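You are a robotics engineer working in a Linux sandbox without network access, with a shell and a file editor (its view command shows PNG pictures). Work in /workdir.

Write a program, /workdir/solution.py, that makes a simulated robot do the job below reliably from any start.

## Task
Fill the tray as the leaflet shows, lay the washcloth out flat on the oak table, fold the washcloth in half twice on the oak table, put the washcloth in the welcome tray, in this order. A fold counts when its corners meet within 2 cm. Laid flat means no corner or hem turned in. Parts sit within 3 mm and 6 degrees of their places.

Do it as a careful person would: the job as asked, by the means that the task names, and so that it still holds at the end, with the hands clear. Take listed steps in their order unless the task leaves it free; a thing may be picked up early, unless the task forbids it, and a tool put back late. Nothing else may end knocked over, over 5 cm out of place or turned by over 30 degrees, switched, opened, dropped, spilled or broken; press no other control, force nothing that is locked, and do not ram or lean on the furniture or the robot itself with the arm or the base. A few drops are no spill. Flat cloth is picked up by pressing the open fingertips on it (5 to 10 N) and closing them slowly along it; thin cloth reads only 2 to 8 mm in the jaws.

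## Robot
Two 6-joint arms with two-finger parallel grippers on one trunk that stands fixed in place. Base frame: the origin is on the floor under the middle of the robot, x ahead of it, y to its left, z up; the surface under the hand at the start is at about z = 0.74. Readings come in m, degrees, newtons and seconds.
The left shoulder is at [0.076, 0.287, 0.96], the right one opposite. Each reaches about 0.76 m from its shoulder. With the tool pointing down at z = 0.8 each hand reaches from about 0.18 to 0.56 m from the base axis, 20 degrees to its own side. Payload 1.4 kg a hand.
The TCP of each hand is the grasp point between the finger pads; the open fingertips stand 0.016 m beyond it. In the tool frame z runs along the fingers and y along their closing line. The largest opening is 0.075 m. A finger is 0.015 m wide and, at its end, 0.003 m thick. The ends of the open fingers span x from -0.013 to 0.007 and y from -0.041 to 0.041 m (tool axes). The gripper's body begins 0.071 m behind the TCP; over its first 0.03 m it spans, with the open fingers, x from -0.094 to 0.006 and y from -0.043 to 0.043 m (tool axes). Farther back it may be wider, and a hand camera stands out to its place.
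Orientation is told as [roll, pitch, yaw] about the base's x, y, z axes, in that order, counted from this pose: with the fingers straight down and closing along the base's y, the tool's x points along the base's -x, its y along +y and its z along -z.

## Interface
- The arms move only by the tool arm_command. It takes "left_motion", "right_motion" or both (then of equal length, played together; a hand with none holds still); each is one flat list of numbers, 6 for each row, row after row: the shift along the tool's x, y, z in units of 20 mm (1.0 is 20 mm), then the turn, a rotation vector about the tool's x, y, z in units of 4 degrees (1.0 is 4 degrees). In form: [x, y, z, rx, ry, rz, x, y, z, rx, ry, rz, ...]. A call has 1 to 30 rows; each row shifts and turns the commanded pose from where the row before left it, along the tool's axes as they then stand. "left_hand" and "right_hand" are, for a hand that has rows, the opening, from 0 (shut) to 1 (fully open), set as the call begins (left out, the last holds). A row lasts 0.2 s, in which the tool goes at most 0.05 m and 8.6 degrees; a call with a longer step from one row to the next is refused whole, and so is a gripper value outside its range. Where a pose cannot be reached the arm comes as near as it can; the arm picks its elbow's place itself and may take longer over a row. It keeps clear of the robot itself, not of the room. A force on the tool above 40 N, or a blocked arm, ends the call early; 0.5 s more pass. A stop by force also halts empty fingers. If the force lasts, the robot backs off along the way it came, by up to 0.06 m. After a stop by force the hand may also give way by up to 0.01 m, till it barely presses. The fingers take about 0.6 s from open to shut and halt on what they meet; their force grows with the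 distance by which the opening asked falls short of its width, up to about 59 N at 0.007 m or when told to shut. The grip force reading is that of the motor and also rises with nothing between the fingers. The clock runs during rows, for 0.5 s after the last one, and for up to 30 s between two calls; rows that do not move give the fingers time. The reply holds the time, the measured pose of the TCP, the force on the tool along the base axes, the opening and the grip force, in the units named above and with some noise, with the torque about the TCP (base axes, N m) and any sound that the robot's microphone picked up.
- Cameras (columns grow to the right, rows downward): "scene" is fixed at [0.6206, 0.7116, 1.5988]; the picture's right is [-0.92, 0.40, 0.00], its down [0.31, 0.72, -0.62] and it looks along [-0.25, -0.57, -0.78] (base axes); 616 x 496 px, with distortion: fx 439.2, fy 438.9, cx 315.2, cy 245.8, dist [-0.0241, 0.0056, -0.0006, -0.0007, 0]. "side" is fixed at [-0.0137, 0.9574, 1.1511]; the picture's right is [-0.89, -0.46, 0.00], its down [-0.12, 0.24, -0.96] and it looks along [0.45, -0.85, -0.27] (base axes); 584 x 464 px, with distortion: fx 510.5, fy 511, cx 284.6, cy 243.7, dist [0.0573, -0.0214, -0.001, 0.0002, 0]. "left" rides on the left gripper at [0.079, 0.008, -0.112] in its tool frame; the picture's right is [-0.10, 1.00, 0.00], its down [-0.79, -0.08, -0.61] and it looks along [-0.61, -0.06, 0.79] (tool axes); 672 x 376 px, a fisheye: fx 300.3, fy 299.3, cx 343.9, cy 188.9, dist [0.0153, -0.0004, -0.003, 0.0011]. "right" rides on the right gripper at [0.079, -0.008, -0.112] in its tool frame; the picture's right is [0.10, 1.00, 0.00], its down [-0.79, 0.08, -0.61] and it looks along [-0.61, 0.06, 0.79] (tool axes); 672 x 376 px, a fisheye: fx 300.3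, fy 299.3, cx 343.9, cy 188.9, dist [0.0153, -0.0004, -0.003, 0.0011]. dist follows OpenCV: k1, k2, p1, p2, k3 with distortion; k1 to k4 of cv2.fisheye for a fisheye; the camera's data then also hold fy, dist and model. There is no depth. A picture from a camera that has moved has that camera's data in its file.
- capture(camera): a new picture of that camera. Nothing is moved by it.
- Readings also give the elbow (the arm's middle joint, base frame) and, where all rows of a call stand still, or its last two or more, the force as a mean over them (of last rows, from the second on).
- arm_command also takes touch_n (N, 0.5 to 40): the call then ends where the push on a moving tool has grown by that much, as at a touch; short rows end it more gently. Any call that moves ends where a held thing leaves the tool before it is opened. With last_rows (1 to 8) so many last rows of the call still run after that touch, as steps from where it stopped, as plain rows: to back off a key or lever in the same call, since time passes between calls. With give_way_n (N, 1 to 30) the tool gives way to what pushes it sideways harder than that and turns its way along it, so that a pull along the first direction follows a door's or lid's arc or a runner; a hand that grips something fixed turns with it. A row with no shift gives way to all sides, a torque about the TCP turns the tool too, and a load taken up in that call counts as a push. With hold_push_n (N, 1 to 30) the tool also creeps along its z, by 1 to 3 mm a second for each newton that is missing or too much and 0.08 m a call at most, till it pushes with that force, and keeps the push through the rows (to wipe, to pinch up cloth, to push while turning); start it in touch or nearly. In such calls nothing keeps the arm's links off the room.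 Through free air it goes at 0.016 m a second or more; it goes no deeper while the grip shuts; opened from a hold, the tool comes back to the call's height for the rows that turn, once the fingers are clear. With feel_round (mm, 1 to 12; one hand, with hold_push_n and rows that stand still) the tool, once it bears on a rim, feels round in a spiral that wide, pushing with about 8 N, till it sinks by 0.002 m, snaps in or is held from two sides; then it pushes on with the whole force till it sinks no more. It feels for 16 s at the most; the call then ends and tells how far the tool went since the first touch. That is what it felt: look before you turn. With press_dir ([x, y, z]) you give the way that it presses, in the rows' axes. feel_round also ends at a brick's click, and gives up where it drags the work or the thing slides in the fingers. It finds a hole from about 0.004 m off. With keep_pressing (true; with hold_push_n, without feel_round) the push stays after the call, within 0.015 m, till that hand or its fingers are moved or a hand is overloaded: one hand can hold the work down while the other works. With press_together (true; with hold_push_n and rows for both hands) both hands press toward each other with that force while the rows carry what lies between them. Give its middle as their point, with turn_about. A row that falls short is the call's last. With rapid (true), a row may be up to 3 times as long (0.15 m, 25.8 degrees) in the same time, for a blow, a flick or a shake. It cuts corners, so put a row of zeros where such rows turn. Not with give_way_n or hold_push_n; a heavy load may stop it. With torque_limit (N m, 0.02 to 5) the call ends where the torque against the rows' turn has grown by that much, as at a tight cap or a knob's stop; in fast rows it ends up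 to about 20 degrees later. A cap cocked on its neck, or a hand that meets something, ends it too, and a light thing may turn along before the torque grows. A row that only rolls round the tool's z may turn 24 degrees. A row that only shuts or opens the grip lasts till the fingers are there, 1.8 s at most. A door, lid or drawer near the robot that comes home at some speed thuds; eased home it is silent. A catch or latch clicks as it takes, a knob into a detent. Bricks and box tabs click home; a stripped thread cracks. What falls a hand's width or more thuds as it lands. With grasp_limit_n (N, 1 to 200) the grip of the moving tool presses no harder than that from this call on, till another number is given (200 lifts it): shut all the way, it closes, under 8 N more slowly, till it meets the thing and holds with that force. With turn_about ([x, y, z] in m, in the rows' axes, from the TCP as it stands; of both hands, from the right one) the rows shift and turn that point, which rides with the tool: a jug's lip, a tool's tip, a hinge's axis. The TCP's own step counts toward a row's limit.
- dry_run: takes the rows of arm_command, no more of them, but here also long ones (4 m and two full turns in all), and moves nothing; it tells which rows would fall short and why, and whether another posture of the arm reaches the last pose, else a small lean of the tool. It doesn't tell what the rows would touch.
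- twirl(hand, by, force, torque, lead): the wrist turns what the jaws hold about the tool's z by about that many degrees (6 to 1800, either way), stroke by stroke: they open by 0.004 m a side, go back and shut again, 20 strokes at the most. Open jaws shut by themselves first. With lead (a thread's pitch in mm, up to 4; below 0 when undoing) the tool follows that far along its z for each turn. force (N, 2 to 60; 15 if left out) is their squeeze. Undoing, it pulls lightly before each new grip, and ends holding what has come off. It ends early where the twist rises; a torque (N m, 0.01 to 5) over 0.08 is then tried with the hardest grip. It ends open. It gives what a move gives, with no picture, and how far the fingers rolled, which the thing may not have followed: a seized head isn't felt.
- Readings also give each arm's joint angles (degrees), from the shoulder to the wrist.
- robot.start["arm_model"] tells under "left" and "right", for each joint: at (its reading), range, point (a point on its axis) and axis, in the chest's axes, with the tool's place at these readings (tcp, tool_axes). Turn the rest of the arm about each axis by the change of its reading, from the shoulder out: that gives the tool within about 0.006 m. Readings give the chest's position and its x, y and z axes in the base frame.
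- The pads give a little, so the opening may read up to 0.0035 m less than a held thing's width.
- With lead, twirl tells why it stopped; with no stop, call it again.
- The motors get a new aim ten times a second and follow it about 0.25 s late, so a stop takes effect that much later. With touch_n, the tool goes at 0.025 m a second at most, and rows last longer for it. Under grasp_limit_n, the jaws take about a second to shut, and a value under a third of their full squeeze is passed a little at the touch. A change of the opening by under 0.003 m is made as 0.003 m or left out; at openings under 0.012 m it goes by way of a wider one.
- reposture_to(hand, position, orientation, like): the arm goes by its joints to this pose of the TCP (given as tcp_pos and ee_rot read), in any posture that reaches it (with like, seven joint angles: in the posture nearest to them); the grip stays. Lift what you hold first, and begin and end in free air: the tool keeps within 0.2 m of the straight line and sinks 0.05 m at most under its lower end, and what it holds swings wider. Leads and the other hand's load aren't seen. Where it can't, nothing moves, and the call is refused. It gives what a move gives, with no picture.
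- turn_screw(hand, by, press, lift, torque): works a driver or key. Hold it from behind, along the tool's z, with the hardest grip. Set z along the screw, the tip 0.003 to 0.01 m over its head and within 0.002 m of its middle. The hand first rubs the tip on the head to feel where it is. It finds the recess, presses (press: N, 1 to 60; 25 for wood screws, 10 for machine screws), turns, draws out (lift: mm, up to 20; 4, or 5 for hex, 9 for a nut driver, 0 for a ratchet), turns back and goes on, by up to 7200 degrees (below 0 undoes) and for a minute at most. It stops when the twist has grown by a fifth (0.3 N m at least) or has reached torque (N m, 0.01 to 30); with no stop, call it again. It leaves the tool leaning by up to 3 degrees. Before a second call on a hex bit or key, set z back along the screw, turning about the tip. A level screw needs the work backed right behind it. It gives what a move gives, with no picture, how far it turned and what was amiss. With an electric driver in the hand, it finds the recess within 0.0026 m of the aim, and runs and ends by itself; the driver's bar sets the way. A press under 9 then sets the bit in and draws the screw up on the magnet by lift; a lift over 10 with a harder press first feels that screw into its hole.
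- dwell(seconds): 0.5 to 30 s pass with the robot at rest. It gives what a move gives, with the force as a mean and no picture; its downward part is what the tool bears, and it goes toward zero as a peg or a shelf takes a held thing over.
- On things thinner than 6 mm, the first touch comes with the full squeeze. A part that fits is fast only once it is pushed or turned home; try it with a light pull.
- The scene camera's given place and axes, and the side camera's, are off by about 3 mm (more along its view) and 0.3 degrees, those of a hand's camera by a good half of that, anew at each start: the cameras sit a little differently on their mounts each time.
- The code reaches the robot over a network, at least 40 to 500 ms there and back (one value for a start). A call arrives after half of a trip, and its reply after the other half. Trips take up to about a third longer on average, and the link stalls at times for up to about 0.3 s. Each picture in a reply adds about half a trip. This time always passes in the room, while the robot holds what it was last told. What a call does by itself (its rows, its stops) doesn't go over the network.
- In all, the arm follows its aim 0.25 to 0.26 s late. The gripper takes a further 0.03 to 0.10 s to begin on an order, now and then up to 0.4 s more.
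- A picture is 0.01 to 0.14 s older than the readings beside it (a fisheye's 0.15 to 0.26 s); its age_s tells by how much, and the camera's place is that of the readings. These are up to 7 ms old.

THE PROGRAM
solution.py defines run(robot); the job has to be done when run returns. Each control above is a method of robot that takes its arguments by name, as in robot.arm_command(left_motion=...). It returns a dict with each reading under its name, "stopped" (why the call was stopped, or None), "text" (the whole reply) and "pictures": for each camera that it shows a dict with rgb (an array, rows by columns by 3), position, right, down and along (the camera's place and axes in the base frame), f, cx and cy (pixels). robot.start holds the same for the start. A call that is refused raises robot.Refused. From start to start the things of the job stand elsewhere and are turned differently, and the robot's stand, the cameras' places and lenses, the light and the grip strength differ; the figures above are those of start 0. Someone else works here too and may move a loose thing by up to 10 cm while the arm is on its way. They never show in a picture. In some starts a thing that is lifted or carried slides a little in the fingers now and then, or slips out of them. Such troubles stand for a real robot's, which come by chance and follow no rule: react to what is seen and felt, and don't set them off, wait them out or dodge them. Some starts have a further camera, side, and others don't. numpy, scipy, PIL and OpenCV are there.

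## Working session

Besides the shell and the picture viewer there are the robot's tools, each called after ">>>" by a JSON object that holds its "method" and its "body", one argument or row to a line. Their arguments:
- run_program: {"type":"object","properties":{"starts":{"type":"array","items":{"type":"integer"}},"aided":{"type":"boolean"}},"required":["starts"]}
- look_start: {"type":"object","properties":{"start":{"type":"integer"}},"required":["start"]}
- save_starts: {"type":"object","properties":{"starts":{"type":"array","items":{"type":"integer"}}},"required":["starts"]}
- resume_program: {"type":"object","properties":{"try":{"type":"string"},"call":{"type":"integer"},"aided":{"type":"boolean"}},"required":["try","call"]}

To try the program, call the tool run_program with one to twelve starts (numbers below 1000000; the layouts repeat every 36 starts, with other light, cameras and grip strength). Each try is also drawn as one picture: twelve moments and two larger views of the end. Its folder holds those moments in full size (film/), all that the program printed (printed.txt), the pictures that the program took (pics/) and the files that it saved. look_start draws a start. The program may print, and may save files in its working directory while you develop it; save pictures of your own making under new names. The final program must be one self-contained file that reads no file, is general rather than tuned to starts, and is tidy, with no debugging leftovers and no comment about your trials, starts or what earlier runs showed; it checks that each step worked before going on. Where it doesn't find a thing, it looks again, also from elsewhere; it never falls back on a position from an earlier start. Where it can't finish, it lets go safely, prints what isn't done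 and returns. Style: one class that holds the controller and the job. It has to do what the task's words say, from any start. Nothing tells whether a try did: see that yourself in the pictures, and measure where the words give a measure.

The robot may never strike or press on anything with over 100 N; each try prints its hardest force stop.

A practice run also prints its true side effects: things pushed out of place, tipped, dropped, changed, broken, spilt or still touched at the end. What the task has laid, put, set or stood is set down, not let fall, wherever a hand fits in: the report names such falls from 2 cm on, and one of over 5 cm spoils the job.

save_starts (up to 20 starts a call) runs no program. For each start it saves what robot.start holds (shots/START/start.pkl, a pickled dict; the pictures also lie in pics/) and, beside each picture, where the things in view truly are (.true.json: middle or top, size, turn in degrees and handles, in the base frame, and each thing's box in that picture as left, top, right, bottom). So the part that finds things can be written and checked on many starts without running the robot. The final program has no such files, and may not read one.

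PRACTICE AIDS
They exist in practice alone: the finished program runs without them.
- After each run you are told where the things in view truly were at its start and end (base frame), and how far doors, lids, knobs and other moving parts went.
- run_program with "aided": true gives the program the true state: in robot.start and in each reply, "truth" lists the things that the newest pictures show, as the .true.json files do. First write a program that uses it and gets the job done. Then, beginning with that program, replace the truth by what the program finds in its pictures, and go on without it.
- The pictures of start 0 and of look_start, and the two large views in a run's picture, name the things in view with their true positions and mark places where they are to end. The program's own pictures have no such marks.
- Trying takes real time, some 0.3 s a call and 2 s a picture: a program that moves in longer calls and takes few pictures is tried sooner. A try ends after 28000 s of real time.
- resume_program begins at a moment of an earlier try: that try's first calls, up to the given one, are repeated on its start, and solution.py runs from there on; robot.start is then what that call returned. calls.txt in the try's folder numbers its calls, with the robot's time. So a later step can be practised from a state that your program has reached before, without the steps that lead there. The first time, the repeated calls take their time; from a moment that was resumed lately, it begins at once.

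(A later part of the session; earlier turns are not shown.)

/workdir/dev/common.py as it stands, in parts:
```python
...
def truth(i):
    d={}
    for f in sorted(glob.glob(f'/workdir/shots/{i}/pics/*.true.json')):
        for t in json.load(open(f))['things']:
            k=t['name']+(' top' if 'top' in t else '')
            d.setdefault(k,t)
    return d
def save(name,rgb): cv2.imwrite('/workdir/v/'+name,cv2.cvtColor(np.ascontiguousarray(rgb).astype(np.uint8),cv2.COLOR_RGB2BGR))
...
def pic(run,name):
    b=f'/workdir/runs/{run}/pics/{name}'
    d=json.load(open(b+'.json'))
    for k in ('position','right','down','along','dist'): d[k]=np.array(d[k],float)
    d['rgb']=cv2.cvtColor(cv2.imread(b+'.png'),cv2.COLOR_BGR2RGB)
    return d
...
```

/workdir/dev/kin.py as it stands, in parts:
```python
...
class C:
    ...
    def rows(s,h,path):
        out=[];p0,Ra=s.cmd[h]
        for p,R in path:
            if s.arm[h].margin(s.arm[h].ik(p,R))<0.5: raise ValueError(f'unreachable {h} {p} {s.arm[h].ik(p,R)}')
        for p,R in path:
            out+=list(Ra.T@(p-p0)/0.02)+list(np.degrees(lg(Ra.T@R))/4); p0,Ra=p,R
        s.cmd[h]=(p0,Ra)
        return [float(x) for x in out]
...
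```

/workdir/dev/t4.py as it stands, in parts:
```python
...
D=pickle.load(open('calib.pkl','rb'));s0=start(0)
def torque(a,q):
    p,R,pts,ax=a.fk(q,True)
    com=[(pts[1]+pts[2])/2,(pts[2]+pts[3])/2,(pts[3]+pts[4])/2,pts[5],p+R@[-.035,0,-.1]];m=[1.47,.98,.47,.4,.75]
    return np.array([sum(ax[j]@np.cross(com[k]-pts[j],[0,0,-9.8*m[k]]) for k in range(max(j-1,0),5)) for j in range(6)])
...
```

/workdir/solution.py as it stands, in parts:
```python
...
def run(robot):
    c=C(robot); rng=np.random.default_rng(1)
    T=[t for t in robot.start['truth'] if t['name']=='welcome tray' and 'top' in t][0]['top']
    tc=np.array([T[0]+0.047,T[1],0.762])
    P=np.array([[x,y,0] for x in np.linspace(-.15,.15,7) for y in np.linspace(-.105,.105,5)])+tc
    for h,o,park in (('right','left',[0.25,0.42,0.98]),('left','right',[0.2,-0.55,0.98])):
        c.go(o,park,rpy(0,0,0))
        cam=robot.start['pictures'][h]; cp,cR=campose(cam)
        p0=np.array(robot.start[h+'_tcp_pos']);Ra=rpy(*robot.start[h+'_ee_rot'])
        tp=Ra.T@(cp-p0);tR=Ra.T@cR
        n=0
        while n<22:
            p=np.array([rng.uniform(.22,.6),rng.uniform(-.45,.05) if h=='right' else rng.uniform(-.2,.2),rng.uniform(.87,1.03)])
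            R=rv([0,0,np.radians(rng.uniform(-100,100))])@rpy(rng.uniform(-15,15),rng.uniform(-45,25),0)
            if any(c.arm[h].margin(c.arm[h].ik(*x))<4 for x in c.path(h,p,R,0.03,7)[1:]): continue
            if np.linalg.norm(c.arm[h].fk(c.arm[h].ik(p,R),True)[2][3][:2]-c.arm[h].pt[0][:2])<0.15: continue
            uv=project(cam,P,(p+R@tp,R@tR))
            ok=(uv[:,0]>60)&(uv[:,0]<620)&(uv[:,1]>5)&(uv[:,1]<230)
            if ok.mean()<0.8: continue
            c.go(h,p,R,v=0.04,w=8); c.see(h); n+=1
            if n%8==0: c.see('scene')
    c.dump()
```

View /workdir/v/a.png

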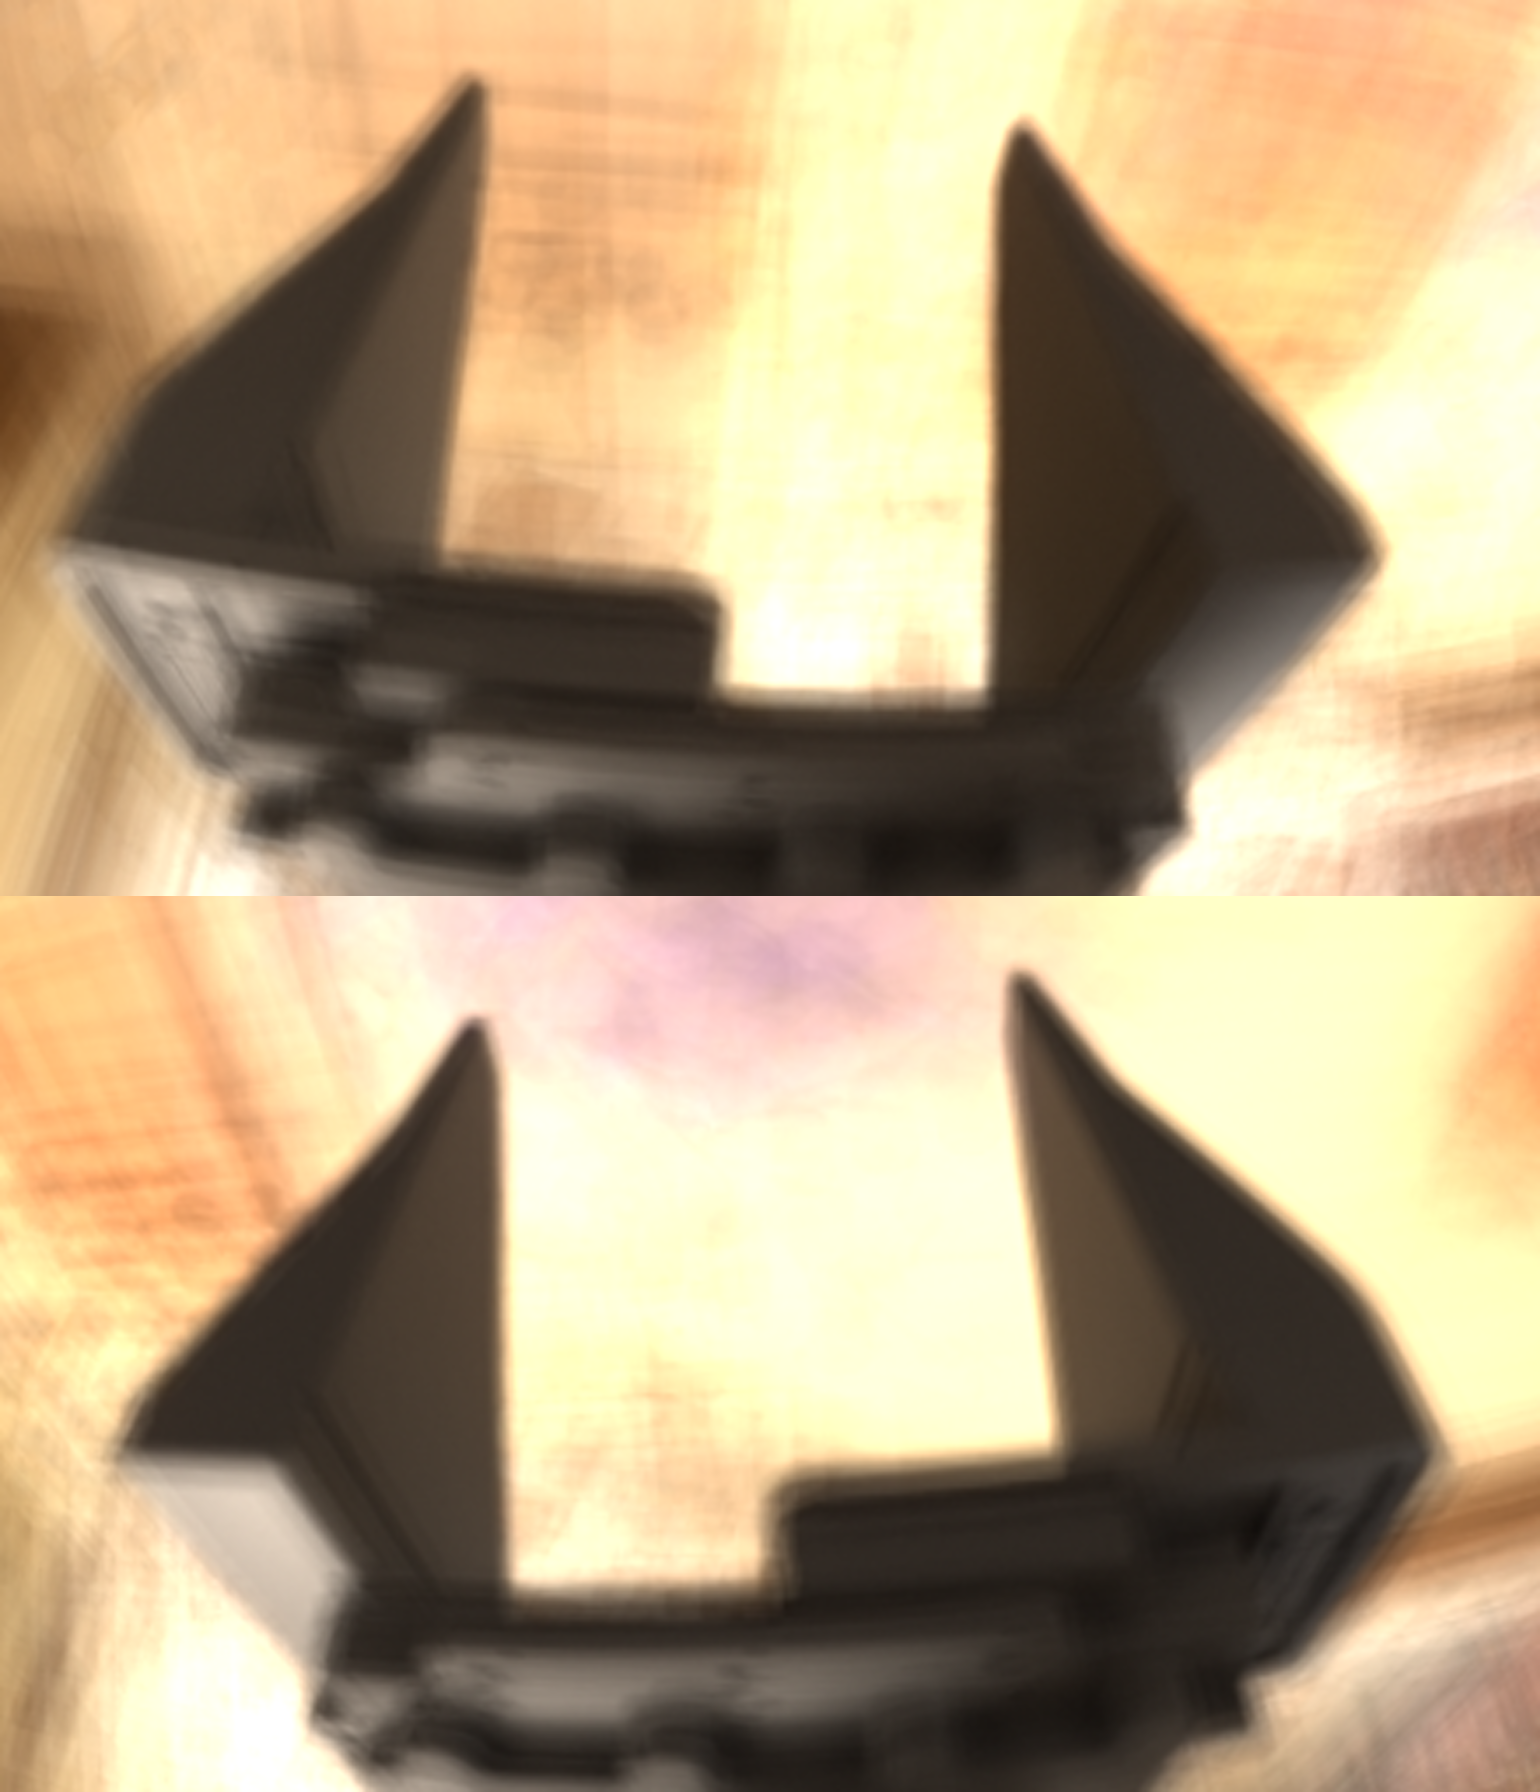

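```bash
cd /workdir/dev; cat > t8.py <<'E'
exec(open('t4.py').read().split('for (st,h)')[0])
for (st,h),res in D.items():
    a=Arm(s0,h);rows=[];Y=[];W=[];E=[]
    print(st,h)
    for r in res:
        p,R,pts,ax=a.fk(r['q'],True);c=r['read'][0]
        Jc=np.vstack([np.cross(ax,c-pts).T,ax.T]);Rc=r['read'][1]
        w=lg(r['pose'][1]@Rc.T)
        y=np.r_[r['pose'][0]+rv(w)@(p-c)-p,w]
        Jc=np.vstack([np.cross(ax,p-pts).T,ax.T])
        t=torque(a,r['q']);fr=a.ik(*r['cmd'])-r['q']
        M=np.block([[R,np.zeros((3,3))],[np.zeros((3,3)),R]])
        B=np.vstack([np.hstack([np.eye(3),np.cross(np.eye(3),p-pts[0]).T]),np.hstack([np.zeros((3,3)),np.eye(3)])])
        ln=np.vstack([np.array([pts[2]-pts[1],pts[3]-pts[2]]).T,np.zeros((3,2))])
        rows.append(dict(off=Jc,mount=M,comp=(Jc*t)[:,1:3],c2=(Jc*t)[:,3:5],back=(Jc*np.tanh(t/.05))[:,3:5],fr=Jc*fr,bt=B[:,:3],br=B[:,3:5],ln=ln,ecc=np.hstack([(Jc*np.sin(r['q']))[:,:3],(Jc*np.cos(r['q']))[:,:3]])));Y.append(y)
        T=np.eye(6);T[:3,3:]=np.cross(np.eye(3),p-c).T
        W.append(np.linalg.cholesky(np.linalg.inv(T@np.linalg.inv(r['A'])@T.T*4+np.diag([.0003]*3+[.001]*3)**2)).T)
    pr=dict(off=.05,mount=np.array([.005]*3+[.004]*3),comp=.005,c2=.03,back=.02,fr=1,bt=.03,br=.03,ln=.01,ecc=.01)
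    b=['off','mount','bt','br','comp']
    for keys in (b,b+['ln'],b+['c2'],b+['back'],b+['fr'],b+['ecc']):
        A=[np.hstack([r[k] for k in keys]) for r in rows]
        sig=np.concatenate([np.ones(rows[0][k].shape[1])*pr[k] for k in keys])
        AA=np.vstack([w@b for w,b in zip(W,A)]+[np.diag(1/sig)]);bb=np.concatenate([w@y for w,y in zip(W,Y)]+[0*sig])
        x=np.linalg.lstsq(AA,bb,rcond=None)[0]
        e=np.array([y-b@x for y,b in zip(Y,A)])
        print('  %5s'%keys[-1],'chi %.0f'%((AA@x-bb)**2).sum(),(np.median(abs(e[:,:3]),0)*1480),'mt',(x[6:9]*1000).round(1),'rest',np.degrees(x[15:]))
E
python3 t8.py
```

```text
0 right
   comp chi 158 [0.65 0.54 0.64] mt [ 0.1  0.2 -6.6] rest [ 0.35 -0.59  0.07  0.32]
     ln chi 153 [0.84 0.48 0.65] mt [ 0.2  0.2 -6.7] rest [ 0.33 -0.57  0.05  0.34 -0.19 -0.13]
     c2 chi 85 [0.63 0.83 0.66] mt [ 0.5  0.3 -1.8] rest [ 0.39 -0.82  0.05 -0.1   1.09  1.12]
   back chi 111 [0.57 0.53 0.62] mt [ 0.3  0.3 -4.9] rest [ 0.36 -0.6   0.06  0.04  0.18  0.08]
     fr chi 127 [0.62 0.52 0.78] mt [ 0.1  0.  -6. ] rest [  0.35  -0.63   0.06   0.36 -14.98  -3.05  -2.72  -8.05  -6.35  -9.4 ]
    ecc chi 144 [0.78 0.59 0.59] mt [ 0.1  0.3 -6.6] rest [ 0.33 -0.57  0.07  0.39  0.05  0.28 -0.49  0.28  0.9  -0.  ]
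0 left
   comp chi 203 [1.41 0.75 1.27] mt [-1.7  0.3 -1.8] rest [ 0.03 -0.9   0.04  0.15]
     ln chi 200 [1.5  0.76 1.18] mt [-1.8  0.3 -1.9] rest [ 0.02 -0.91  0.04  0.15 -0.15  0.02]
     c2 chi 190 [1.39 0.79 1.26] mt [-1.4  0.3  0.1] rest [-0.14 -1.03  0.04 -0.    0.36  0.61]
   back chi 186 [1.53 0.77 1.51] mt [-1.7  0.3 -1. ] rest [-0.16 -1.    0.04  0.15  0.16  0.09]
     fr chi 181 [1.6  1.04 1.24] mt [-1.8  0.3 -1.4] rest [  0.02  -0.92   0.04   0.16  -8.64  -4.75  -4.63  -6.35  -8.64 -16.09]
    ecc chi 185 [1.39 0.8  1.26] mt [-1.9  0.4 -2.1] rest [ 0.05 -0.93  0.07  0.14  0.62 -0.21 -0.24  0.69  0.39  0.03]
27 right
   comp chi 138 [0.76 0.78 0.93] mt [-1.4 -1.2 -8.4] rest [ 0.17 -0.76  0.06  0.28]
     ln chi 136 [0.74 0.69 0.99] mt [-1.3 -1.2 -8.5] rest [ 0.16 -0.76  0.06  0.29 -0.1  -0.1 ]
     c2 chi 106 [0.63 0.74 0.69] mt [-1.  -1.1 -4.3] rest [ 0.23 -0.96  0.06  0.03  0.69  0.99]
   back chi 114 [0.5  0.69 0.73] mt [-1.3 -1.1 -6.9] rest [ 0.2  -0.77  0.06  0.1   0.12  0.06]
     fr chi 121 [0.74 0.48 0.75] mt [-1.4 -1.1 -8.2] rest [  0.15  -0.8    0.06   0.26 -23.57   2.11   0.72  -4.89  -7.22  -1.95]
    ecc chi 136 [0.79 0.78 0.96] mt [-1.4 -1.2 -8.5] rest [ 0.17 -0.75  0.06  0.28 -0.03 -0.02  0.17  0.05 -0.3  -0.01]
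27 left
   comp chi 338 [0.89 0.87 1.01] mt [-0.5  0.1 -5.3] rest [-0.29 -1.29  0.06  0.23]
     ln chi 310 [0.56 1.   1.11] mt [-0.6  0.2 -5.9] rest [-0.26 -1.29  0.06  0.22 -0.51  0.08]
     c2 chi 306 [1.17 1.07 0.93] mt [ 0.   0.  -2.7] rest [-0.35 -1.34  0.07 -0.03  0.56  0.59]
   back chi 269 [1.   0.64 0.98] mt [-0.7  0.5 -4.7] rest [-0.38 -1.19  0.06  0.11  0.3   0.09]
     fr chi 273 [1.04 0.76 0.87] mt [-0.3  0.  -5.1] rest [ -0.32  -1.36   0.08   0.21 -24.81  -3.29  -2.2  -12.18 -18.2  -19.09]
    ecc chi 275 [0.61 0.71 1.03] mt [-0.2  0.3 -4.9] rest [-0.21 -1.2   0.    0.29 -0.59  0.24 -0.67 -0.39 -0.16  0.13]
14 right
   comp chi 112 [0.42 0.86 0.55] mt [-1.1  0.8 -1.9] rest [-0.18 -0.39  0.06  0.09]
     ln chi 109 [0.46 0.84 0.54] mt [-0.9  0.8 -1.9] rest [-0.2  -0.39  0.05  0.09 -0.15 -0.12]
     c2 chi 102 [0.5  0.83 0.75] mt [-0.7  0.9  0.3] rest [-0.13 -0.54  0.06 -0.05  0.37  0.56]
   back chi 102 [0.49 0.86 0.64] mt [-0.9  0.9 -1.2] rest [-0.15 -0.43  0.07 -0.03  0.1   0.05]
     fr chi 89 [0.37 0.84 0.59] mt [-0.9  0.7 -1.5] rest [ -0.2   -0.34   0.05   0.11 -16.22  -6.9   -8.28  -6.49  -1.77  -4.03]
    ecc chi 108 [0.45 0.87 0.51] mt [-1.   0.8 -1.9] rest [-0.2  -0.42  0.04  0.09  0.04 -0.    0.16  0.06 -0.13  0.11]
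14 left
   comp chi 312 [1.15 1.07 0.87] mt [-0.9 -0.8 -3.2] rest [ 0.12 -0.97  0.06  0.25]
     ln chi 301 [0.88 0.91 0.89] mt [-1.1 -0.7 -3.6] rest [ 0.11 -0.97  0.06  0.25 -0.27  0.  ]
     c2 chi 292 [0.96 0.99 0.79] mt [-0.6 -0.7 -1. ] rest [-0.09 -1.12  0.06 -0.03  0.56  0.69]
   back chi 265 [0.89 0.85 0.89] mt [-1.  -0.7 -2.9] rest [ 0.05 -0.94  0.06  0.16  0.23  0.03]
     fr chi 237 [1.05 0.86 0.75] mt [-1.  -0.9 -3.9] rest [ -0.03  -1.12   0.07   0.2  -14.71 -13.94 -20.12 -26.31 -14.89 -14.07]
    ecc chi 283 [1.47 1.03 0.72] mt [-0.9 -0.6 -4.1] rest [ 0.16 -0.95  0.03  0.24  0.16 -0.03  0.42  0.58 -0.09  0.01]
```

```bash
mkdir -p /workdir/dev/src; cd /workdir/dev; cat > src/a_head.py <<'E'
"""Fill the welcome tray as its leaflet shows, then flatten, fold and stow the washcloth."""
import itertools

import cv2
import numpy as np
from scipy import ndimage, optimize
from scipy.spatial.transform import Rotation

HANDS = ("left", "right")
OTHER = {"left": "right", "right": "left"}
JOINTS = [0, 1, 3, 4, 5, 6]          # the six real joints among the seven readings
UP = np.array([0.0, 0.0, 1.0])
TABLE = 0.74                         # height of the table top
JAW = 0.075                          # largest opening
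TIP = 0.016                          # fingertips beyond the TCP

# The tray, in its own frame: origin under its middle, x toward the row of holes.
TRAY_HALF = (0.150, 0.105)
TRAY_TOP = 0.022
BAY = (-0.047, 0.0965, 0.0987)       # x of the middle, half sizes
BAY_FLOOR = 0.006
RECESS = (0.0746, 0.0169, 0.0267)
HOLE_X, HOLE_R = 0.122, 0.0151
HOLE_Y = (0.0700, 0.0231, -0.0238, -0.0701)

# What an arm's readings may be off by: joint zeros, give under gravity, play, base and hand offsets.
FLAW_MEAN = np.r_[np.zeros(6), 0.001, 0.0003, 0.012, 0.012, 0.002, 0.001, 0, 0, -0.005, 0, -0.014, np.zeros(6)]
FLAW_SPREAD = np.r_[0.015, 0.015, 0.015, 0.045, 0.035, 0.04, 0.0003, 0.0005, 0.006, 0.006, 0.002, 0.001,
                    0.012, 0.005, 0.004, 0.005, 0.007, 0.0015, 0.0015, 0.002, 0.003, 0.003, 0.003]


def turn(vector):
    """Rotation matrix (or matrices) of a rotation vector in radians."""
    return Rotation.from_rotvec(vector).as_matrix()


def twist(matrix):
    """Rotation vector of a rotation matrix."""
    return Rotation.from_matrix(matrix).as_rotvec()


def facing(yaw, pitch=0.0, roll=0.0):
    """Tool axes for angles in degrees; a pitch below zero points the fingers forward."""
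    angles = np.stack(np.broadcast_arrays(roll, pitch, yaw), -1)
    return Rotation.from_euler("xyz", angles, degrees=True).as_matrix() * [-1, 1, -1]


def unit(vector):
    vector = np.asarray(vector, float)
    return vector / (np.linalg.norm(vector, axis=-1, keepdims=True) + 1e-12)


def size(vector):
    return np.linalg.norm(vector, axis=-1)


def heading(vector):
    """Direction of a vector in the table's plane, in degrees."""
    return np.degrees(np.arctan2(vector[1], vector[0]))


def toward(degrees):
    """Level unit vector of a heading."""
    angle = np.radians(degrees)
    return np.stack([np.cos(angle), np.sin(angle), 0 * angle], -1)


def wrap(degrees, period=360):
    return (degrees + period / 2) % period - period / 2


def spot(xy, z):
    return np.array([xy[0], xy[1], z])


class Housekeeper:
    """Controller of the two arms, their sight, and the job."""

    def __init__(self, robot):
        self.robot = robot
        self.now = robot.start
        self.arm = {h: self.read_arm(h) for h in HANDS}
        self.flaw = {h: FLAW_MEAN.copy() for h in HANDS}
        self.aim = {h: self.reading(h) for h in HANDS}
        self.mount = {h: self.read_mount(h) for h in HANDS}
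        self.outlooks = {}
        self.tray = None
        self.sightings = []
        self.things = {}
E
cat > src/b_arm.py <<'E'

    # ------------------------------------------------------------------ kinematics

    def read_arm(self, hand):
        """Link lengths and joint ranges from the robot's description of an arm."""
        model = self.robot.start["arm_model"][hand]
        chest = np.array(self.robot.start["chest position"])
        at = np.radians(model["at"])[JOINTS]
        point = np.array(model["point"])[JOINTS] + chest
        roll_axis = unit(model["axis"][6])
        wrist = point[5] + roll_axis * ((point[4] - point[5]) @ roll_axis)
        forearm = point[3] - point[2]
        return dict(
            side=1 if hand == "right" else -1, range=np.radians(model["range"])[JOINTS],
            base=spot(point[0], point[1, 2]), lead=size(point[1, :2] - point[0, :2]),
            upper=size(point[2] - point[1]), fore=size(forearm), link=size(wrist - point[3]),
            kink=at[1] + at[2] - np.arctan2(size(forearm[:2]), forearm[2]),
            wrist=np.array(model["tool_axes"]) @ (wrist - chest - model["tcp"]))

    def read_mount(self, hand):
        """Place and axes of a hand's camera in its tool frame."""
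        picture = self.robot.start["pictures"][hand]
        place, axes = self.reading(hand)
        return axes.T @ (picture["position"] - place), axes.T @ self.given_axes(picture)

    def reading(self, hand):
        roll, pitch, yaw = self.now[hand + "_ee_rot"]
        return np.array(self.now[hand + "_tcp_pos"]), facing(yaw, pitch, roll)

    def chain(self, hand, q):
        """Tool place, tool axes and the points shoulder, elbow, forearm's end and wrist."""
        arm = self.arm[hand]
        q = np.moveaxis(np.asarray(q), -1, 0)[..., None]
        swing = np.degrees(arm["side"] * q[0, ..., 0])
        out, across = toward(swing), toward(swing + 90)
        slope = q[1] + q[2] + q[3]
        shoulder = arm["base"] + arm["lead"] * out
        elbow = shoulder + arm["upper"] * (np.sin(q[1]) * out + np.cos(q[1]) * UP)
        bend = q[1] + q[2] - arm["kink"]
        end = elbow + arm["fore"] * (np.sin(bend) * out + np.cos(bend) * UP)
        link = np.sin(slope) * out + np.cos(slope) * UP
        back = np.cos(slope) * out - np.sin(slope) * UP
        lean, roll = arm["side"] * (np.pi / 2 - q[4]), arm["side"] * q[5]
        beside = np.cos(lean) * across - np.sin(lean) * link
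        axes = np.stack([np.cos(roll) * back + np.sin(roll) * beside, np.cos(roll) * beside - np.sin(roll) * back,
                         np.cos(lean) * link + np.sin(lean) * across], -1)
        wrist = end + arm["link"] * link
        return wrist - axes @ arm["wrist"], axes, (shoulder, elbow, end, wrist), (out, across, back)

    def solve(self, hand, place, axes):
        """Joint angles for tool poses; the elbow is left straight where a pose is too far."""
        arm = self.arm[hand]
        reach = place + axes @ arm["wrist"] - arm["base"]
        swing = np.arctan2(reach[..., 1], reach[..., 0])
        out, across = toward(np.degrees(swing)), toward(np.degrees(swing) + 90)
        along = axes[..., 2]
        slope = np.arctan2((along * out).sum(-1), along[..., 2]) % (2 * np.pi)
        r = size(reach[..., :2]) - arm["lead"] - arm["link"] * np.sin(slope)
        z = reach[..., 2] - arm["link"] * np.cos(slope)
        upper, fore = arm["upper"], arm["fore"]
        bend = np.arccos(np.clip((r * r + z * z - upper ** 2 - fore ** 2) / (2 * upper * fore), -1, 1))
        lift = np.arctan2(r, z) - np.arctan2(fore * np.sin(bend), upper + fore * np.cos(bend))
        ahead = np.sin(slope)[..., None] * UP - np.cos(slope)[..., None] * out
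        lean = np.arcsin(np.clip((along * across).sum(-1), -1, 1))
        roll = np.arctan2((axes[..., 1] * ahead).sum(-1), -(axes[..., 0] * ahead).sum(-1))
        side = arm["side"]
        return np.stack([side * swing, lift, bend + arm["kink"], slope - lift - bend - arm["kink"],
                         np.pi / 2 - side * lean, side * roll], -1)

    def slack(self, hand, q):
        """Degrees to the nearest joint limit or to a straight elbow."""
        arm = self.arm[hand]
        room = np.minimum(q - arm["range"][:, 0], arm["range"][:, 1] - q).min(-1)
        return np.degrees(np.minimum(room, (q[..., 2] - arm["kink"] - 0.1) / 2))

    def give(self, hand, q, flaw):
        """How far each joint truly stands from its reading."""
        place, axes, (shoulder, elbow, end, wrist), (out, across, back) = self.chain(hand, q)
        grip = place + axes @ [-0.035, 0, -0.1]
        masses = [(1.47, (shoulder + elbow) / 2), (0.98, (elbow + end) / 2), (0.87, (end + 3 * wrist) / 4), (0.75, grip)]
        load = [9.8 * sum(m * ((c - pivot) * out).sum(-1) for m, c in masses[k:])
                for k, pivot in enumerate((shoulder, elbow, end))]
        load.append(self.arm[hand]["side"] * (back * np.cross(grip - wrist, -7.35 * UP)).sum(-1))
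        load = np.stack(load, -1)
        error = np.zeros(np.shape(q)) + flaw[:6]
        error[..., 1:5] += flaw[6:10] * load
        error[..., 3:5] += flaw[10:12] * np.tanh(load[..., 2:] / 0.05)
        return error

    def true_pose(self, hand, q, flaw=None):
        """Where the tool truly is at these joint readings."""
        flaw = self.flaw[hand] if flaw is None else flaw
        place, axes = self.chain(hand, q + self.give(hand, q, flaw))[:2]
        base, tilt = self.arm[hand]["base"], turn([flaw[15], flaw[16], 0])
        return (place + axes @ flaw[17:20] - base) @ tilt.T + base + flaw[12:15], tilt @ axes @ turn(flaw[20:23])

    def joints_for(self, hand, place, axes):
        """Joint readings at which the tool truly has this pose."""
        flaw = self.flaw[hand]
        base, tilt = self.arm[hand]["base"], turn([flaw[15], flaw[16], 0])
        axes = tilt.T @ axes @ turn(flaw[20:23]).T
        q = self.solve(hand, (place - base - flaw[12:15]) @ tilt + base - axes @ flaw[17:20], axes)
        readings = q - self.give(hand, q - flaw[:6], flaw)
        straight = q[..., 2] < self.arm[hand]["kink"] + 0.02
        readings[..., 2] = np.where(straight, self.arm[hand]["kink"], readings[..., 2])
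        return readings

    def joints(self, hand):
        return self.solve(hand, *self.reading(hand))

    def pose(self, hand):
        """True pose of the tool now."""
        return self.true_pose(hand, self.joints(hand))

    def goal(self, hand):
        """True pose that the tool is commanded to."""
        return self.true_pose(hand, self.solve(hand, *self.aim[hand]))

    def width(self, hand):
        return self.now[hand + "_gripper_width"]

    # ------------------------------------------------------------------ motion

    def play(self, tracks, grip=None, **options):
        """Run joint tracks of one or both hands as rows; returns why it stopped early, if it did."""
        count = max(len(track) for track in tracks.values())
        poses = {}
        for hand, track in tracks.items():
            track = np.concatenate([track] + [track[-1:]] * (count - len(track)))
            if self.slack(hand, track[-1]) < 0:
                raise RuntimeError(f"a pose is beyond the {hand} arm")
            poses[hand] = list(zip(*self.chain(hand, track)[:2]))
        for hand, width in (grip or {}).items():
            options[hand + "_hand"] = float(np.clip(width / JAW, 0, 1))
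        for first in range(0, count, 30):
            for hand in tracks:
                rows = []
                for place, axes in poses[hand][first:first + 30]:
                    was, old = self.aim[hand]
                    rows += [*(old.T @ (place - was) / 0.02), *(np.degrees(twist(old.T @ axes)) / 4)]
                    self.aim[hand] = place, axes
                options[hand + "_motion"] = [round(float(value), 5) for value in rows]
            self.now = self.robot.arm_command(**options)
            for hand in tracks:
                read = self.reading(hand)
                astray = size(read[0] - self.aim[hand][0]) > 0.02
                if self.now["stopped"] or astray or "hold_push_n" in options:
                    self.aim[hand] = read
            if self.now["stopped"]:
                return self.now["stopped"]
        return None

    def line(self, hand, waypoints, step=0.03, least=1):
        """Joint track that takes the tool on straight lines through true poses."""
        was, old = self.goal(hand)
        places, turns = [], []
        for place, axes in waypoints:
            axes = old if axes is None else axes
            spin = twist(old.T @ axes)
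            count = int(max(least, np.ceil(size(place - was) / step), np.ceil(np.degrees(size(spin)) / min(7.5, 300 * step))))
            share = np.arange(1, count + 1)[:, None] / count
            places.append(was + share * (place - was))
            turns.append(old @ turn(share * spin))
            was, old = np.array(place), axes
        return self.joints_for(hand, np.concatenate(places), np.concatenate(turns))

    def arc(self, hand, start, end, step=0.04):
        """Joint track that turns every joint evenly."""
        fine = np.linspace(start, end, 21)
        place, axes = self.chain(hand, fine)[:2]
        spin = np.degrees(size(twist(axes[1:] @ axes[:-1].transpose(0, 2, 1)))).max()
        count = int(np.ceil(20 * max(size(np.diff(place, axis=0)).max() / step, spin / 7.5, 0.01)))
        return np.linspace(start, end, count + 1)[1:]

    def move(self, hand, place, axes=None, step=0.03, grip=None, rest=0, **options):
        """Straight move to a true pose."""
        track = self.line(hand, [(np.asarray(place, float), axes)], step)
        if self.slack(hand, track).min() < 0:
            raise RuntimeError(f"a straight move is beyond the {hand} arm")
        track = np.concatenate([track] + [track[-1:]] * rest)
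        return self.play({hand: track}, None if grip is None else {hand: grip}, **options)

    def hold_still(self, hands, rows=1, width=None, **options):
        """Rows without a move, for the jaws or for pressing."""
        tracks = {hand: np.array([self.solve(hand, *self.aim[hand])] * rows) for hand in hands}
        return self.play(tracks, None if width is None else dict.fromkeys(hands, width), **options)
E
cat > src/c_sight.py <<'E'

    # ------------------------------------------------------------------ cameras

    @staticmethod
    def given_axes(picture):
        return Rotation.from_matrix(np.array([picture["right"], picture["down"], picture["along"]]).T).as_matrix()

    def camera_pose(self, hand, place, axes):
        offset, facing_axes = self.mount[hand]
        return place + axes @ offset, axes @ facing_axes

    def view_of(self, camera, picture):
        """A picture with its camera's true pose and a mask of the pixels that show the room."""
        view = dict(picture, camera=camera, place=np.array(picture["position"]), axes=self.given_axes(picture))
        view["free"] = np.ones(picture["rgb"].shape[:2], bool)
        if camera in HANDS:
            offset, facing_axes = self.mount[camera]
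            tool_axes = view["axes"] @ facing_axes.T
            view["q"] = self.solve(camera, view["place"] - tool_axes @ offset, tool_axes)
            view["tool"] = self.true_pose(camera, view["q"])
            view["place"], view["axes"] = self.camera_pose(camera, *view["tool"])
            view["free"] = self.free_pixels(camera, self.width(camera))
        return view

    def look(self, camera):
        return self.view_of(camera, self.robot.capture(camera=camera)["pictures"][camera])

    def free_pixels(self, hand, width):
        """Pixels of a hand's camera that lie inside its lens circle and beside its gripper."""
        lens = self.robot.start["pictures"][hand]
        view = dict(lens, place=self.mount[hand][0], axes=self.mount[hand][1])
        free = np.zeros(lens["rgb"].shape[:2], np.uint8)
        cv2.circle(free, (int(lens["cx"]), int(lens["cy"])), 322, 1, -1)
        blade = np.array([[0.007, 0.004, 0.014], [0.009, 0.008, -0.02], [0.010, 0.026, -0.06], [0.010, 0.029, -0.072],
                          [-0.07, 0.02, -0.072], [-0.07, 0, -0.07], [-0.02, 0, 0], [-0.007, 0, 0.016], [0.005, 0, 0.017]])
        for side in (-1, 1):
            outline = self.project(view, (blade + [0, width / 2, 0]) * [1, side, 1])
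            cv2.fillPoly(free, [np.round(outline).astype(np.int32)], 0)
        cv2.rectangle(free, (150, 272), (550, free.shape[0]), 0, -1)
        return cv2.erode(free, np.ones((9, 9), np.uint8)) > 0

    @staticmethod
    def project(view, points):
        """Pixels of points in the room."""
        local = (np.asarray(points, float) - view["place"]) @ view["axes"]
        x, y, z, k = local[..., 0], local[..., 1], local[..., 2], view["dist"]
        if view["model"] == "fisheye":
            r = np.hypot(x, y) + 1e-12
            angle = np.arctan2(r, z)
            a2 = angle * angle
            scale = angle * (1 + a2 * (k[0] + a2 * (k[1] + a2 * (k[2] + a2 * k[3])))) / r
            x, y = x * scale, y * scale
        else:
            x, y = x / np.maximum(z, 1e-3), y / np.maximum(z, 1e-3)
            r2 = np.minimum(x * x + y * y, 2)
            scale = 1 + r2 * (k[0] + r2 * (k[1] + r2 * k[4]))
            x, y = (x * scale + 2 * k[2] * x * y + k[3] * (r2 + 2 * x * x),
                    y * scale + k[2] * (r2 + 2 * y * y) + 2 * k[3] * x * y)
        return np.stack([view["f"] * x + view["cx"], view["fy"] * y + view["cy"]], -1)

    @staticmethod
    def rays(view, pixels):
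        """Unit directions in the room of pixels."""
        flat = np.asarray(pixels, float).reshape(-1, 1, 2)
        lens = np.array([[view["f"], 0, view["cx"]], [0, view["fy"], view["cy"]], [0, 0, 1]])
        undo = cv2.fisheye.undistortPoints if view["model"] == "fisheye" else cv2.undistortPoints
        plane = undo(flat, lens, np.array(view["dist"], float))[:, 0]
        return (unit(np.c_[plane, np.ones(len(plane))]) @ view["axes"].T).reshape(np.shape(pixels)[:-1] + (3,))

    def on_level(self, view, pixels, z):
        """Points at height z that pixels show."""
        rays = self.rays(view, pixels)
        return view["place"] + rays * ((z - view["place"][2]) / np.minimum(rays[..., 2:], -1e-3))

    @staticmethod
    def sample(image, pixels):
        """Interpolated values of an image at pixels of any shape; zero outside it."""
        shape = pixels.shape[:-1]
        flat = pixels.reshape(-1, 2).astype(np.float32)
        grid = np.resize(flat, (-(-len(flat) // 1024), 1024, 2))
        values = cv2.remap(image.astype(np.float32, copy=False), grid, None, cv2.INTER_LINEAR)
        return values.reshape((-1,) + image.shape[2:])[:len(flat)].reshape(shape + image.shape[2:])

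    @staticmethod
    def level_grid(low, high, z, cell):
        """Points of a level raster; the first index runs along x, the second along y."""
        x, y = np.meshgrid(np.arange(low[0], high[0], cell), np.arange(low[1], high[1], cell), indexing="ij")
        return np.stack([x, y, np.full_like(x, z)], -1)

    def tints(self, view):
        """Per pixel: redness, blueness and brightness, as logarithms relative to the oak."""
        if "tints" not in view:
            log = np.log(cv2.GaussianBlur(view["rgb"].astype(np.float32), (0, 0), 0.7) + 6)
            tints = np.dstack([log[..., 0] - log[..., 1], log[..., 2] - log[..., 1], log[..., 1]])
            pixels = self.project(view, self.level_grid((0.25, -0.45), (0.7, 0.6), TABLE, 0.01))
            found = self.sample(tints, pixels)[self.sample(view["free"], pixels) > 0.99]
            oak = found[(abs(found[:, 0] - 0.17) < 0.17) & (abs(found[:, 1] + 0.32) < 0.2) & (found[:, 2] > 4)]
            if len(oak) < 20:
                oak = np.array([[0.17, -0.32, 5.1]])
            oak = oak[oak[:, 2] >= np.percentile(oak[:, 2], 40)]
            view["tints"] = tints - np.median(oak, 0).astype(np.float32)
        return view["tints"]

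    # ------------------------------------------------------------------ the tray, and the arms' flaws

    def tray_points(self, local, tray=None):
        """Points of the tray's frame in the room."""
        x, y, yaw = self.tray if tray is None else tray
        return np.asarray(local, float) @ turn([0, 0, yaw]).T + [x, y, TABLE]

    @staticmethod
    def tray_edges():
        """Points on the edges of the tray's top, their directions off the top, and which are its outline."""
        points, normals, outer = [], [], []
        for (middle, half_x, half_y), sign, step in (((0, 0.1497, 0.1046), 1, 0.006), (BAY, -1, 0.006), (RECESS, -1, 0.004)):
            for nx, ny in ((1, 0), (-1, 0), (0, 1), (0, -1)):
                run = half_y if nx else half_x
                for t in np.linspace(0.004 - run, run - 0.004, int(2 * run / step)):
                    points.append([middle + nx * half_x + abs(ny) * t, ny * half_y + abs(nx) * t, TRAY_TOP])
                    normals.append([sign * nx, sign * ny, 0])
                    outer.append(sign > 0)
        for y, out in itertools.product(HOLE_Y, toward(np.arange(24) * 15.0)):
            points.append(HOLE_R * out + [HOLE_X, y, TRAY_TOP])
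            normals.append(-out)
            outer.append(False)
        return np.array(points), np.array(normals, float), np.array(outer)

    @staticmethod
    def slopes(view, blur):
        """Gradients of brightness and of redness, relative to the local level."""
        image = cv2.GaussianBlur(view["rgb"].astype(np.float32), (0, 0), blur)
        level = cv2.GaussianBlur(image, (0, 0), 6) + 8
        slope = np.stack([cv2.Sobel(image, cv2.CV_32F, 1, 0), cv2.Sobel(image, cv2.CV_32F, 0, 1)], -2) / (8 * level[..., None, :])
        return [slope @ np.float32(mix) * view["free"][..., None] for mix in ([0.4, 0.45, 0.15], [1.3, -1.7, -0.1])]

    def edge_pixels(self, view, points, normals, tangents):
        """Pixels of edge points and the unit normals of those edges in the picture."""
        pixels = self.project(view, points)
        along = self.project(view, points + 1e-3 * tangents) - pixels
        across = unit(along[:, ::-1] * [1, -1])
        off = self.project(view, points + 1e-3 * normals) - pixels
        return pixels, across * np.sign((off * across).sum(1))[:, None]

    @staticmethod
    def peaks(response, offsets):
        """Offset and strength of the best ridge in each column; strength 0 where it lies at an end."""
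        best = (response * np.exp(-0.5 * (offsets[:, None] / offsets[-1]) ** 2)).argmax(0)
        height = response[best, np.arange(response.shape[1])]
        weight = np.clip(response - 0.6 * height, 0, None) * (abs(offsets[:, None] - offsets[best]) <= 1.5)
        inside = (best > 0) & (best < len(offsets) - 1)
        return (weight * offsets[:, None]).sum(0) / (weight.sum(0) + 1e-9), height * inside

    def fit_to_tray(self, view, search=0.0, leeway=(0.015, 0.1)):
        """The camera pose under which the tray's edges match the picture, or None.

        search is how many degrees to hunt around first; leeway is the trust in the given pose (m, rad).
        """
        local, normals, outer = self.tray_edges()
        points, normals = self.tray_points(local), normals @ turn([0, 0, self.tray[2]]).T
        tangents = np.cross(normals, UP)
        against_table = outer & (((view["place"] - points) * normals).sum(1) < 0.01)
        fit = dict(view)

        def response(slopes, pixels, across):
            bright, red = (-(self.sample(slope, pixels) * across).sum(-1) for slope in slopes)
            return np.where(against_table, red, bright)

        if search:
            slopes, best = self.slopes(view, 2.0), -np.inf
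            angles = np.radians(np.arange(-search, search + 0.1, 0.5))
            for roll in np.radians(np.arange(-(search // 3), search // 3 + 1) * 2):
                trial = dict(view, axes=view["axes"] @ turn([0, 0, roll]))
                pixels, across = self.edge_pixels(trial, points, normals, tangents)
                du, dv = ((self.project(dict(trial, axes=trial["axes"] @ turn(d)), points) - pixels) / 0.01
                          for d in ([0.01, 0, 0], [0, 0.01, 0]))
                shifted = pixels + angles[:, None, None, None] * du + angles[:, None, None] * dv
                score = np.tanh(response(slopes, shifted, across) / 0.05).sum(-1)
                if score.max() > best:
                    i, j = np.unravel_index(score.argmax(), score.shape)
                    best, fit["axes"] = score.max(), trial["axes"] @ turn([angles[i], angles[j], 0])
        slopes = self.slopes(view, 0.8)
        prior = np.diag(np.repeat(leeway, 3) ** -2.0)
        for reach in (7, 5, 4, 3, 2.5, 2, 2):
            pixels, across = self.edge_pixels(fit, points, normals, tangents)
            offsets = np.arange(-reach, reach + 0.01, 0.25)
            miss, strength = self.peaks(response(slopes, pixels + offsets[:, None, None] * across, across), offsets)
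            seen = self.sample(view["free"], pixels) > 0.99
            usable = seen & (strength > 0.025)
            effect = np.stack([((self.project(dict(fit, place=fit["place"] + d[:3], axes=turn(d[3:]) @ fit["axes"]), points)
                                 - pixels) * across).sum(1) / 1e-4 for d in np.eye(6) * 1e-4], 1)
            drift = np.r_[fit["place"] - view["place"], twist(fit["axes"] @ view["axes"].T)]
            weight = usable * 2.0
            for _ in range(6):
                information = effect.T @ (effect * weight[:, None])
                change = np.linalg.solve(information + prior, effect.T @ (weight * miss) - prior @ drift)
                rest = miss - effect @ change
                weight = 2 * usable / (1 + (4 * rest / reach) ** 2)
            fit["place"], fit["axes"] = fit["place"] + change[:3], turn(change[3:]) @ fit["axes"]
        fit["information"], fit["matched"], fit["seen"] = information, (usable & (abs(rest) < 1)).sum(), seen.sum()
        return fit if fit["matched"] > max(70, 0.45 * fit["seen"]) else None

    def spot_tray(self, view):
        """Rough x, y and yaw of the tray from its colour and its dark holes, or None."""
        cell = 0.005
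        grid = self.level_grid((0.1, -0.65), (0.85, 0.35), TABLE + TRAY_TOP, cell)
        pixels = self.project(view, grid)
        red, blue, bright = np.moveaxis(self.sample(self.tints(view), pixels), -1, 0)
        seen = self.sample(view["free"], pixels) > 0.99
        teak = (red > 0.16) & (red < 0.62) & (blue < -0.03) & (bright > -1.7)
        oak = (abs(red) < 0.1) & (abs(blue) < 0.15) & (bright > -0.6)
        x, y = np.meshgrid(np.arange(-44, 45) * cell, np.arange(-44, 45) * cell, indexing="ij")
        best = (0.3, None)
        for yaw in np.radians(np.arange(-30, 31, 3)):
            beyond = np.maximum(abs(x * np.cos(yaw) + y * np.sin(yaw)) - TRAY_HALF[0], abs(y * np.cos(yaw) - x * np.sin(yaw)) - TRAY_HALF[1])
            inside, ring = np.float32(beyond < 0), np.float32((beyond > 0.005) & (beyond < 0.035))
            score = (cv2.filter2D(np.float32(teak & seen) - np.float32(oak & seen), -1, inside / inside.sum())
                     + cv2.filter2D(np.float32(oak & seen) - np.float32(teak & seen), -1, 0.5 * ring / ring.sum()))
            if score.max() > best[0]:
                best = score.max(), np.r_[grid.reshape(-1, 3)[score.argmax(), :2], yaw]
        return best[1]

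    def learn_from(self, view, search=0.0):
        """Fit a hand's picture to the tray and keep it for the calibration."""
        fit = self.fit_to_tray(view, search)
        if fit is not None:
            spread = 4 * np.linalg.inv(fit["information"] + np.eye(6)) + np.diag([0.0005] * 3 + [0.0012] * 3) ** 2
            frame = turn([0, 0, self.tray[2]])
            self.sightings.append(dict(
                hand=view["camera"], q=view["q"], place=frame.T @ (fit["place"] - self.tray_points([0, 0, 0])),
                axes=frame.T @ fit["axes"], weight=np.linalg.cholesky(np.linalg.inv(spread)).T))
        return fit

    def calibrate(self):
        """The flaws of both arms and the tray's pose that best explain all sightings of the tray."""
        count = len(FLAW_MEAN)
        groups = {hand: {key: np.array([s[key] for s in self.sightings if s["hand"] == hand])
                         for key in ("q", "place", "axes", "weight")} for hand in HANDS}

        def residuals(x):
            parts = [x[3:]]
            for k, (hand, group) in enumerate(groups.items()):
                if len(group["q"]):
                    flaw = FLAW_MEAN + FLAW_SPREAD * x[3 + k * count:3 + (k + 1) * count]
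                    place, axes = self.camera_pose(hand, *self.true_pose(hand, group["q"], flaw))
                    seen_axes = turn([0, 0, x[2]]) @ group["axes"]
                    miss = np.c_[self.tray_points(group["place"], x[:3]) - place, twist(seen_axes @ axes.transpose(0, 2, 1))]
                    parts.append((group["weight"] @ miss[..., None]).ravel())
            return np.concatenate(parts)

        start = np.concatenate([self.tray] + [(self.flaw[hand] - FLAW_MEAN) / FLAW_SPREAD for hand in HANDS])
        scale = np.r_[0.005, 0.005, 0.01, np.ones(2 * count)]
        x = optimize.least_squares(residuals, start, x_scale=scale, loss="soft_l1", f_scale=2.5, max_nfev=12).x
        self.tray = x[:3]
        for k, hand in enumerate(HANDS):
            self.flaw[hand] = FLAW_MEAN + FLAW_SPREAD * x[3 + k * count:3 + (k + 1) * count]
E
cat > build.py <<'E'
import glob,sys
src=''.join(open(f).read() for f in sorted(glob.glob('/workdir/dev/src/*.py')))
open('/workdir/dev/job.py','w').write(src)
if len(sys.argv)>1:
    if sys.argv[1]!='final': src+='\n\n'+open('/workdir/dev/devtools.py').read()+'\n\n'+open('/workdir/dev/exp/'+sys.argv[1]+'.py').read()
    open('/workdir/solution.py','w').write(src)
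    compile(src,'solution.py','exec')
E
cat >> common.py <<'E'
class Fake:
    def __init__(s,st): s.start=st
def job(i):
    import job as jb
    return jb.Housekeeper(Fake(start(i)))
np.set_printoptions(linewidth=200,suppress=True,precision=3)
E
python3 build.py; cat > t9.py <<'E'
from common import *; from job import *; import time
ims=[]
for st in (0,27,14):
    H=job(st);L=pickle.load(open(f'/workdir/runs/004_start{st}/log.pkl','rb'))
    H.tray=H.spot_tray(H.view_of('scene',H.robot.start['pictures']['scene']));print(H.tray,[H.spot_tray(H.view_of(h,H.robot.start['pictures'][h])) for h in HANDS])
    E=[e for e in L if e['kind']=='pic' and e['cam'] in HANDS]
    t=time.time()
    for h in HANDS:
        for k,e in enumerate([e for e in E if e['cam']==h][:6]):
            v=H.view_of(h,e['pic']);f=H.learn_from(v,7 if k==0 else 3);H.calibrate()
            if k==0 and st==0: ims.append((v['rgb']*np.where(v['free'],1,.5)[...,None]+[[[0,0,90]]]*~v['free'][...,None]).clip(0,255).astype(np.uint8))
    print('time',time.time()-t,H.tray,len(H.sightings))
    for h in HANDS:
        R=[]
        for e in [e for e in E if e['cam']==h][6:]:
            v=H.view_of(h,e['pic']);f=H.fit_to_tray(v)
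            if f is None: print('none');continue
            R.append(np.r_[(f['place']+f['axes']@v['axes'].T@(v['tool'][0]-v['place'])-v['tool'][0])*1000,np.degrees(twist(f['axes']@v['axes'].T))])
        print(h,'median abs',np.median(np.abs(R),0),'max',np.abs(R).max(0))
        q=v['q'];print(np.degrees(H.joints_for(h,*H.true_pose(h,q))-q))
save('a.png',grid(ims,2))
for i in range(36):
    H=job(i);t=H.spot_tray(H.view_of('scene',H.robot.start['pictures']['scene']));T=truth(i)['welcome tray top']['top']
    print(i,None if t is None else (t-[T[0]+.047,T[1],0]).round(3),end='; ')
E
python3 t9.py
```

```text
[ 0.38  -0.165  0.052] [array([ 0.375, -0.195, -0.052]), array([ 0.375, -0.15 ,  0.   ])]
time 6.600440263748169 [ 0.368 -0.178 -0.011] 12
left median abs [1.544 0.443 1.492 0.119 0.11  0.083] max [7.564 1.791 3.415 0.51  0.874 0.717]
[ 0.    -0.002  0.     0.011 -0.    -0.   ]
right median abs [0.495 0.535 0.631 0.078 0.095 0.098] max [3.569 1.364 1.76  0.4   0.441 0.332]
[-0.    -0.001  0.     0.003 -0.001  0.   ]
[ 0.425 -0.175  0.   ] [array([ 0.42 , -0.21 , -0.157]), array([ 0.415, -0.175,  0.   ])]
time 6.178590536117554 [ 0.427 -0.176  0.006] 12
left median abs [2.328 0.93  0.83  0.212 0.114 0.075] max [4.947 3.996 2.562 0.746 0.321 0.226]
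[-0.    -0.001  0.     0.01  -0.001 -0.   ]
right median abs [0.692 0.659 0.41  0.141 0.092 0.092] max [1.321 2.134 2.251 0.387 0.485 0.257]
[ 0.    -0.003  0.     0.006 -0.     0.   ]
[ 0.385 -0.125  0.   ] [array([ 0.395, -0.125, -0.052]), array([ 0.385, -0.135, -0.052])]
time 4.945178985595703 [ 0.379 -0.123  0.002] 12
left median abs [0.864 0.581 0.758 0.14  0.078 0.131] max [13.775  2.146  2.688  0.297  1.474  1.404]
[-0.    -0.002  0.     0.021 -0.001 -0.   ]
right median abs [0.715 0.746 0.48  0.142 0.055 0.052] max [1.796 2.015 1.862 0.305 0.279 0.208]
[ 0.    -0.003  0.     0.007  0.002  0.   ]
0 [0.    0.01  0.052]; 1 [-0.005  0.005  0.052]; 2 [0.005 0.005 0.   ]; 3 [0.005 0.015 0.052]; 4 [0.    0.005 0.   ]; 5 [ 0.    -0.005 -0.052]; 6 [ 0.005  0.    -0.052]; 7 [ 0.005  0.005 -0.052]; 8 [-0.005  0.     0.052]; 9 [0.005 0.015 0.052]; 10 [-0.005  0.     0.   ]; 11 [0.015 0.005 0.   ]; 12 [ 0.005 -0.005  0.   ]; 13 [0.005 0.    0.   ]; 14 [0.005 0.    0.   ]; 15 [0.005 0.    0.   ]; 16 [ 0.01   0.005 -0.052]; 17 [ 0.     0.03  -0.052]; 18 [-0.005 -0.01  -0.052]; 19 [ 0.005 -0.005  0.   ]; 20 [0.    0.01  0.052]; 21 [-0.005 -0.005 -0.052]; 22 [ 0.01  -0.005  0.   ]; 23 [ 0.01   0.005 -0.052]; 24 [ 0.01   0.005 -0.052]; 25 [-0.005 -0.005 -0.052]; 26 [-0.005 -0.005  0.   ]; 27 [-0.005  0.     0.   ]; 28 [ 0.   -0.01  0.  ]; 29 [ 0.     0.01  -0.052]; 30 [0.015 0.    0.052]; 31 [-0.01   0.005  0.   ]; 32 [0.005 0.    0.052]; 33 [0.    0.    0.052]; 34 [ 0.005  0.01  -0.052]; 35 [ 0.01   0.015 -0.052]; 
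```

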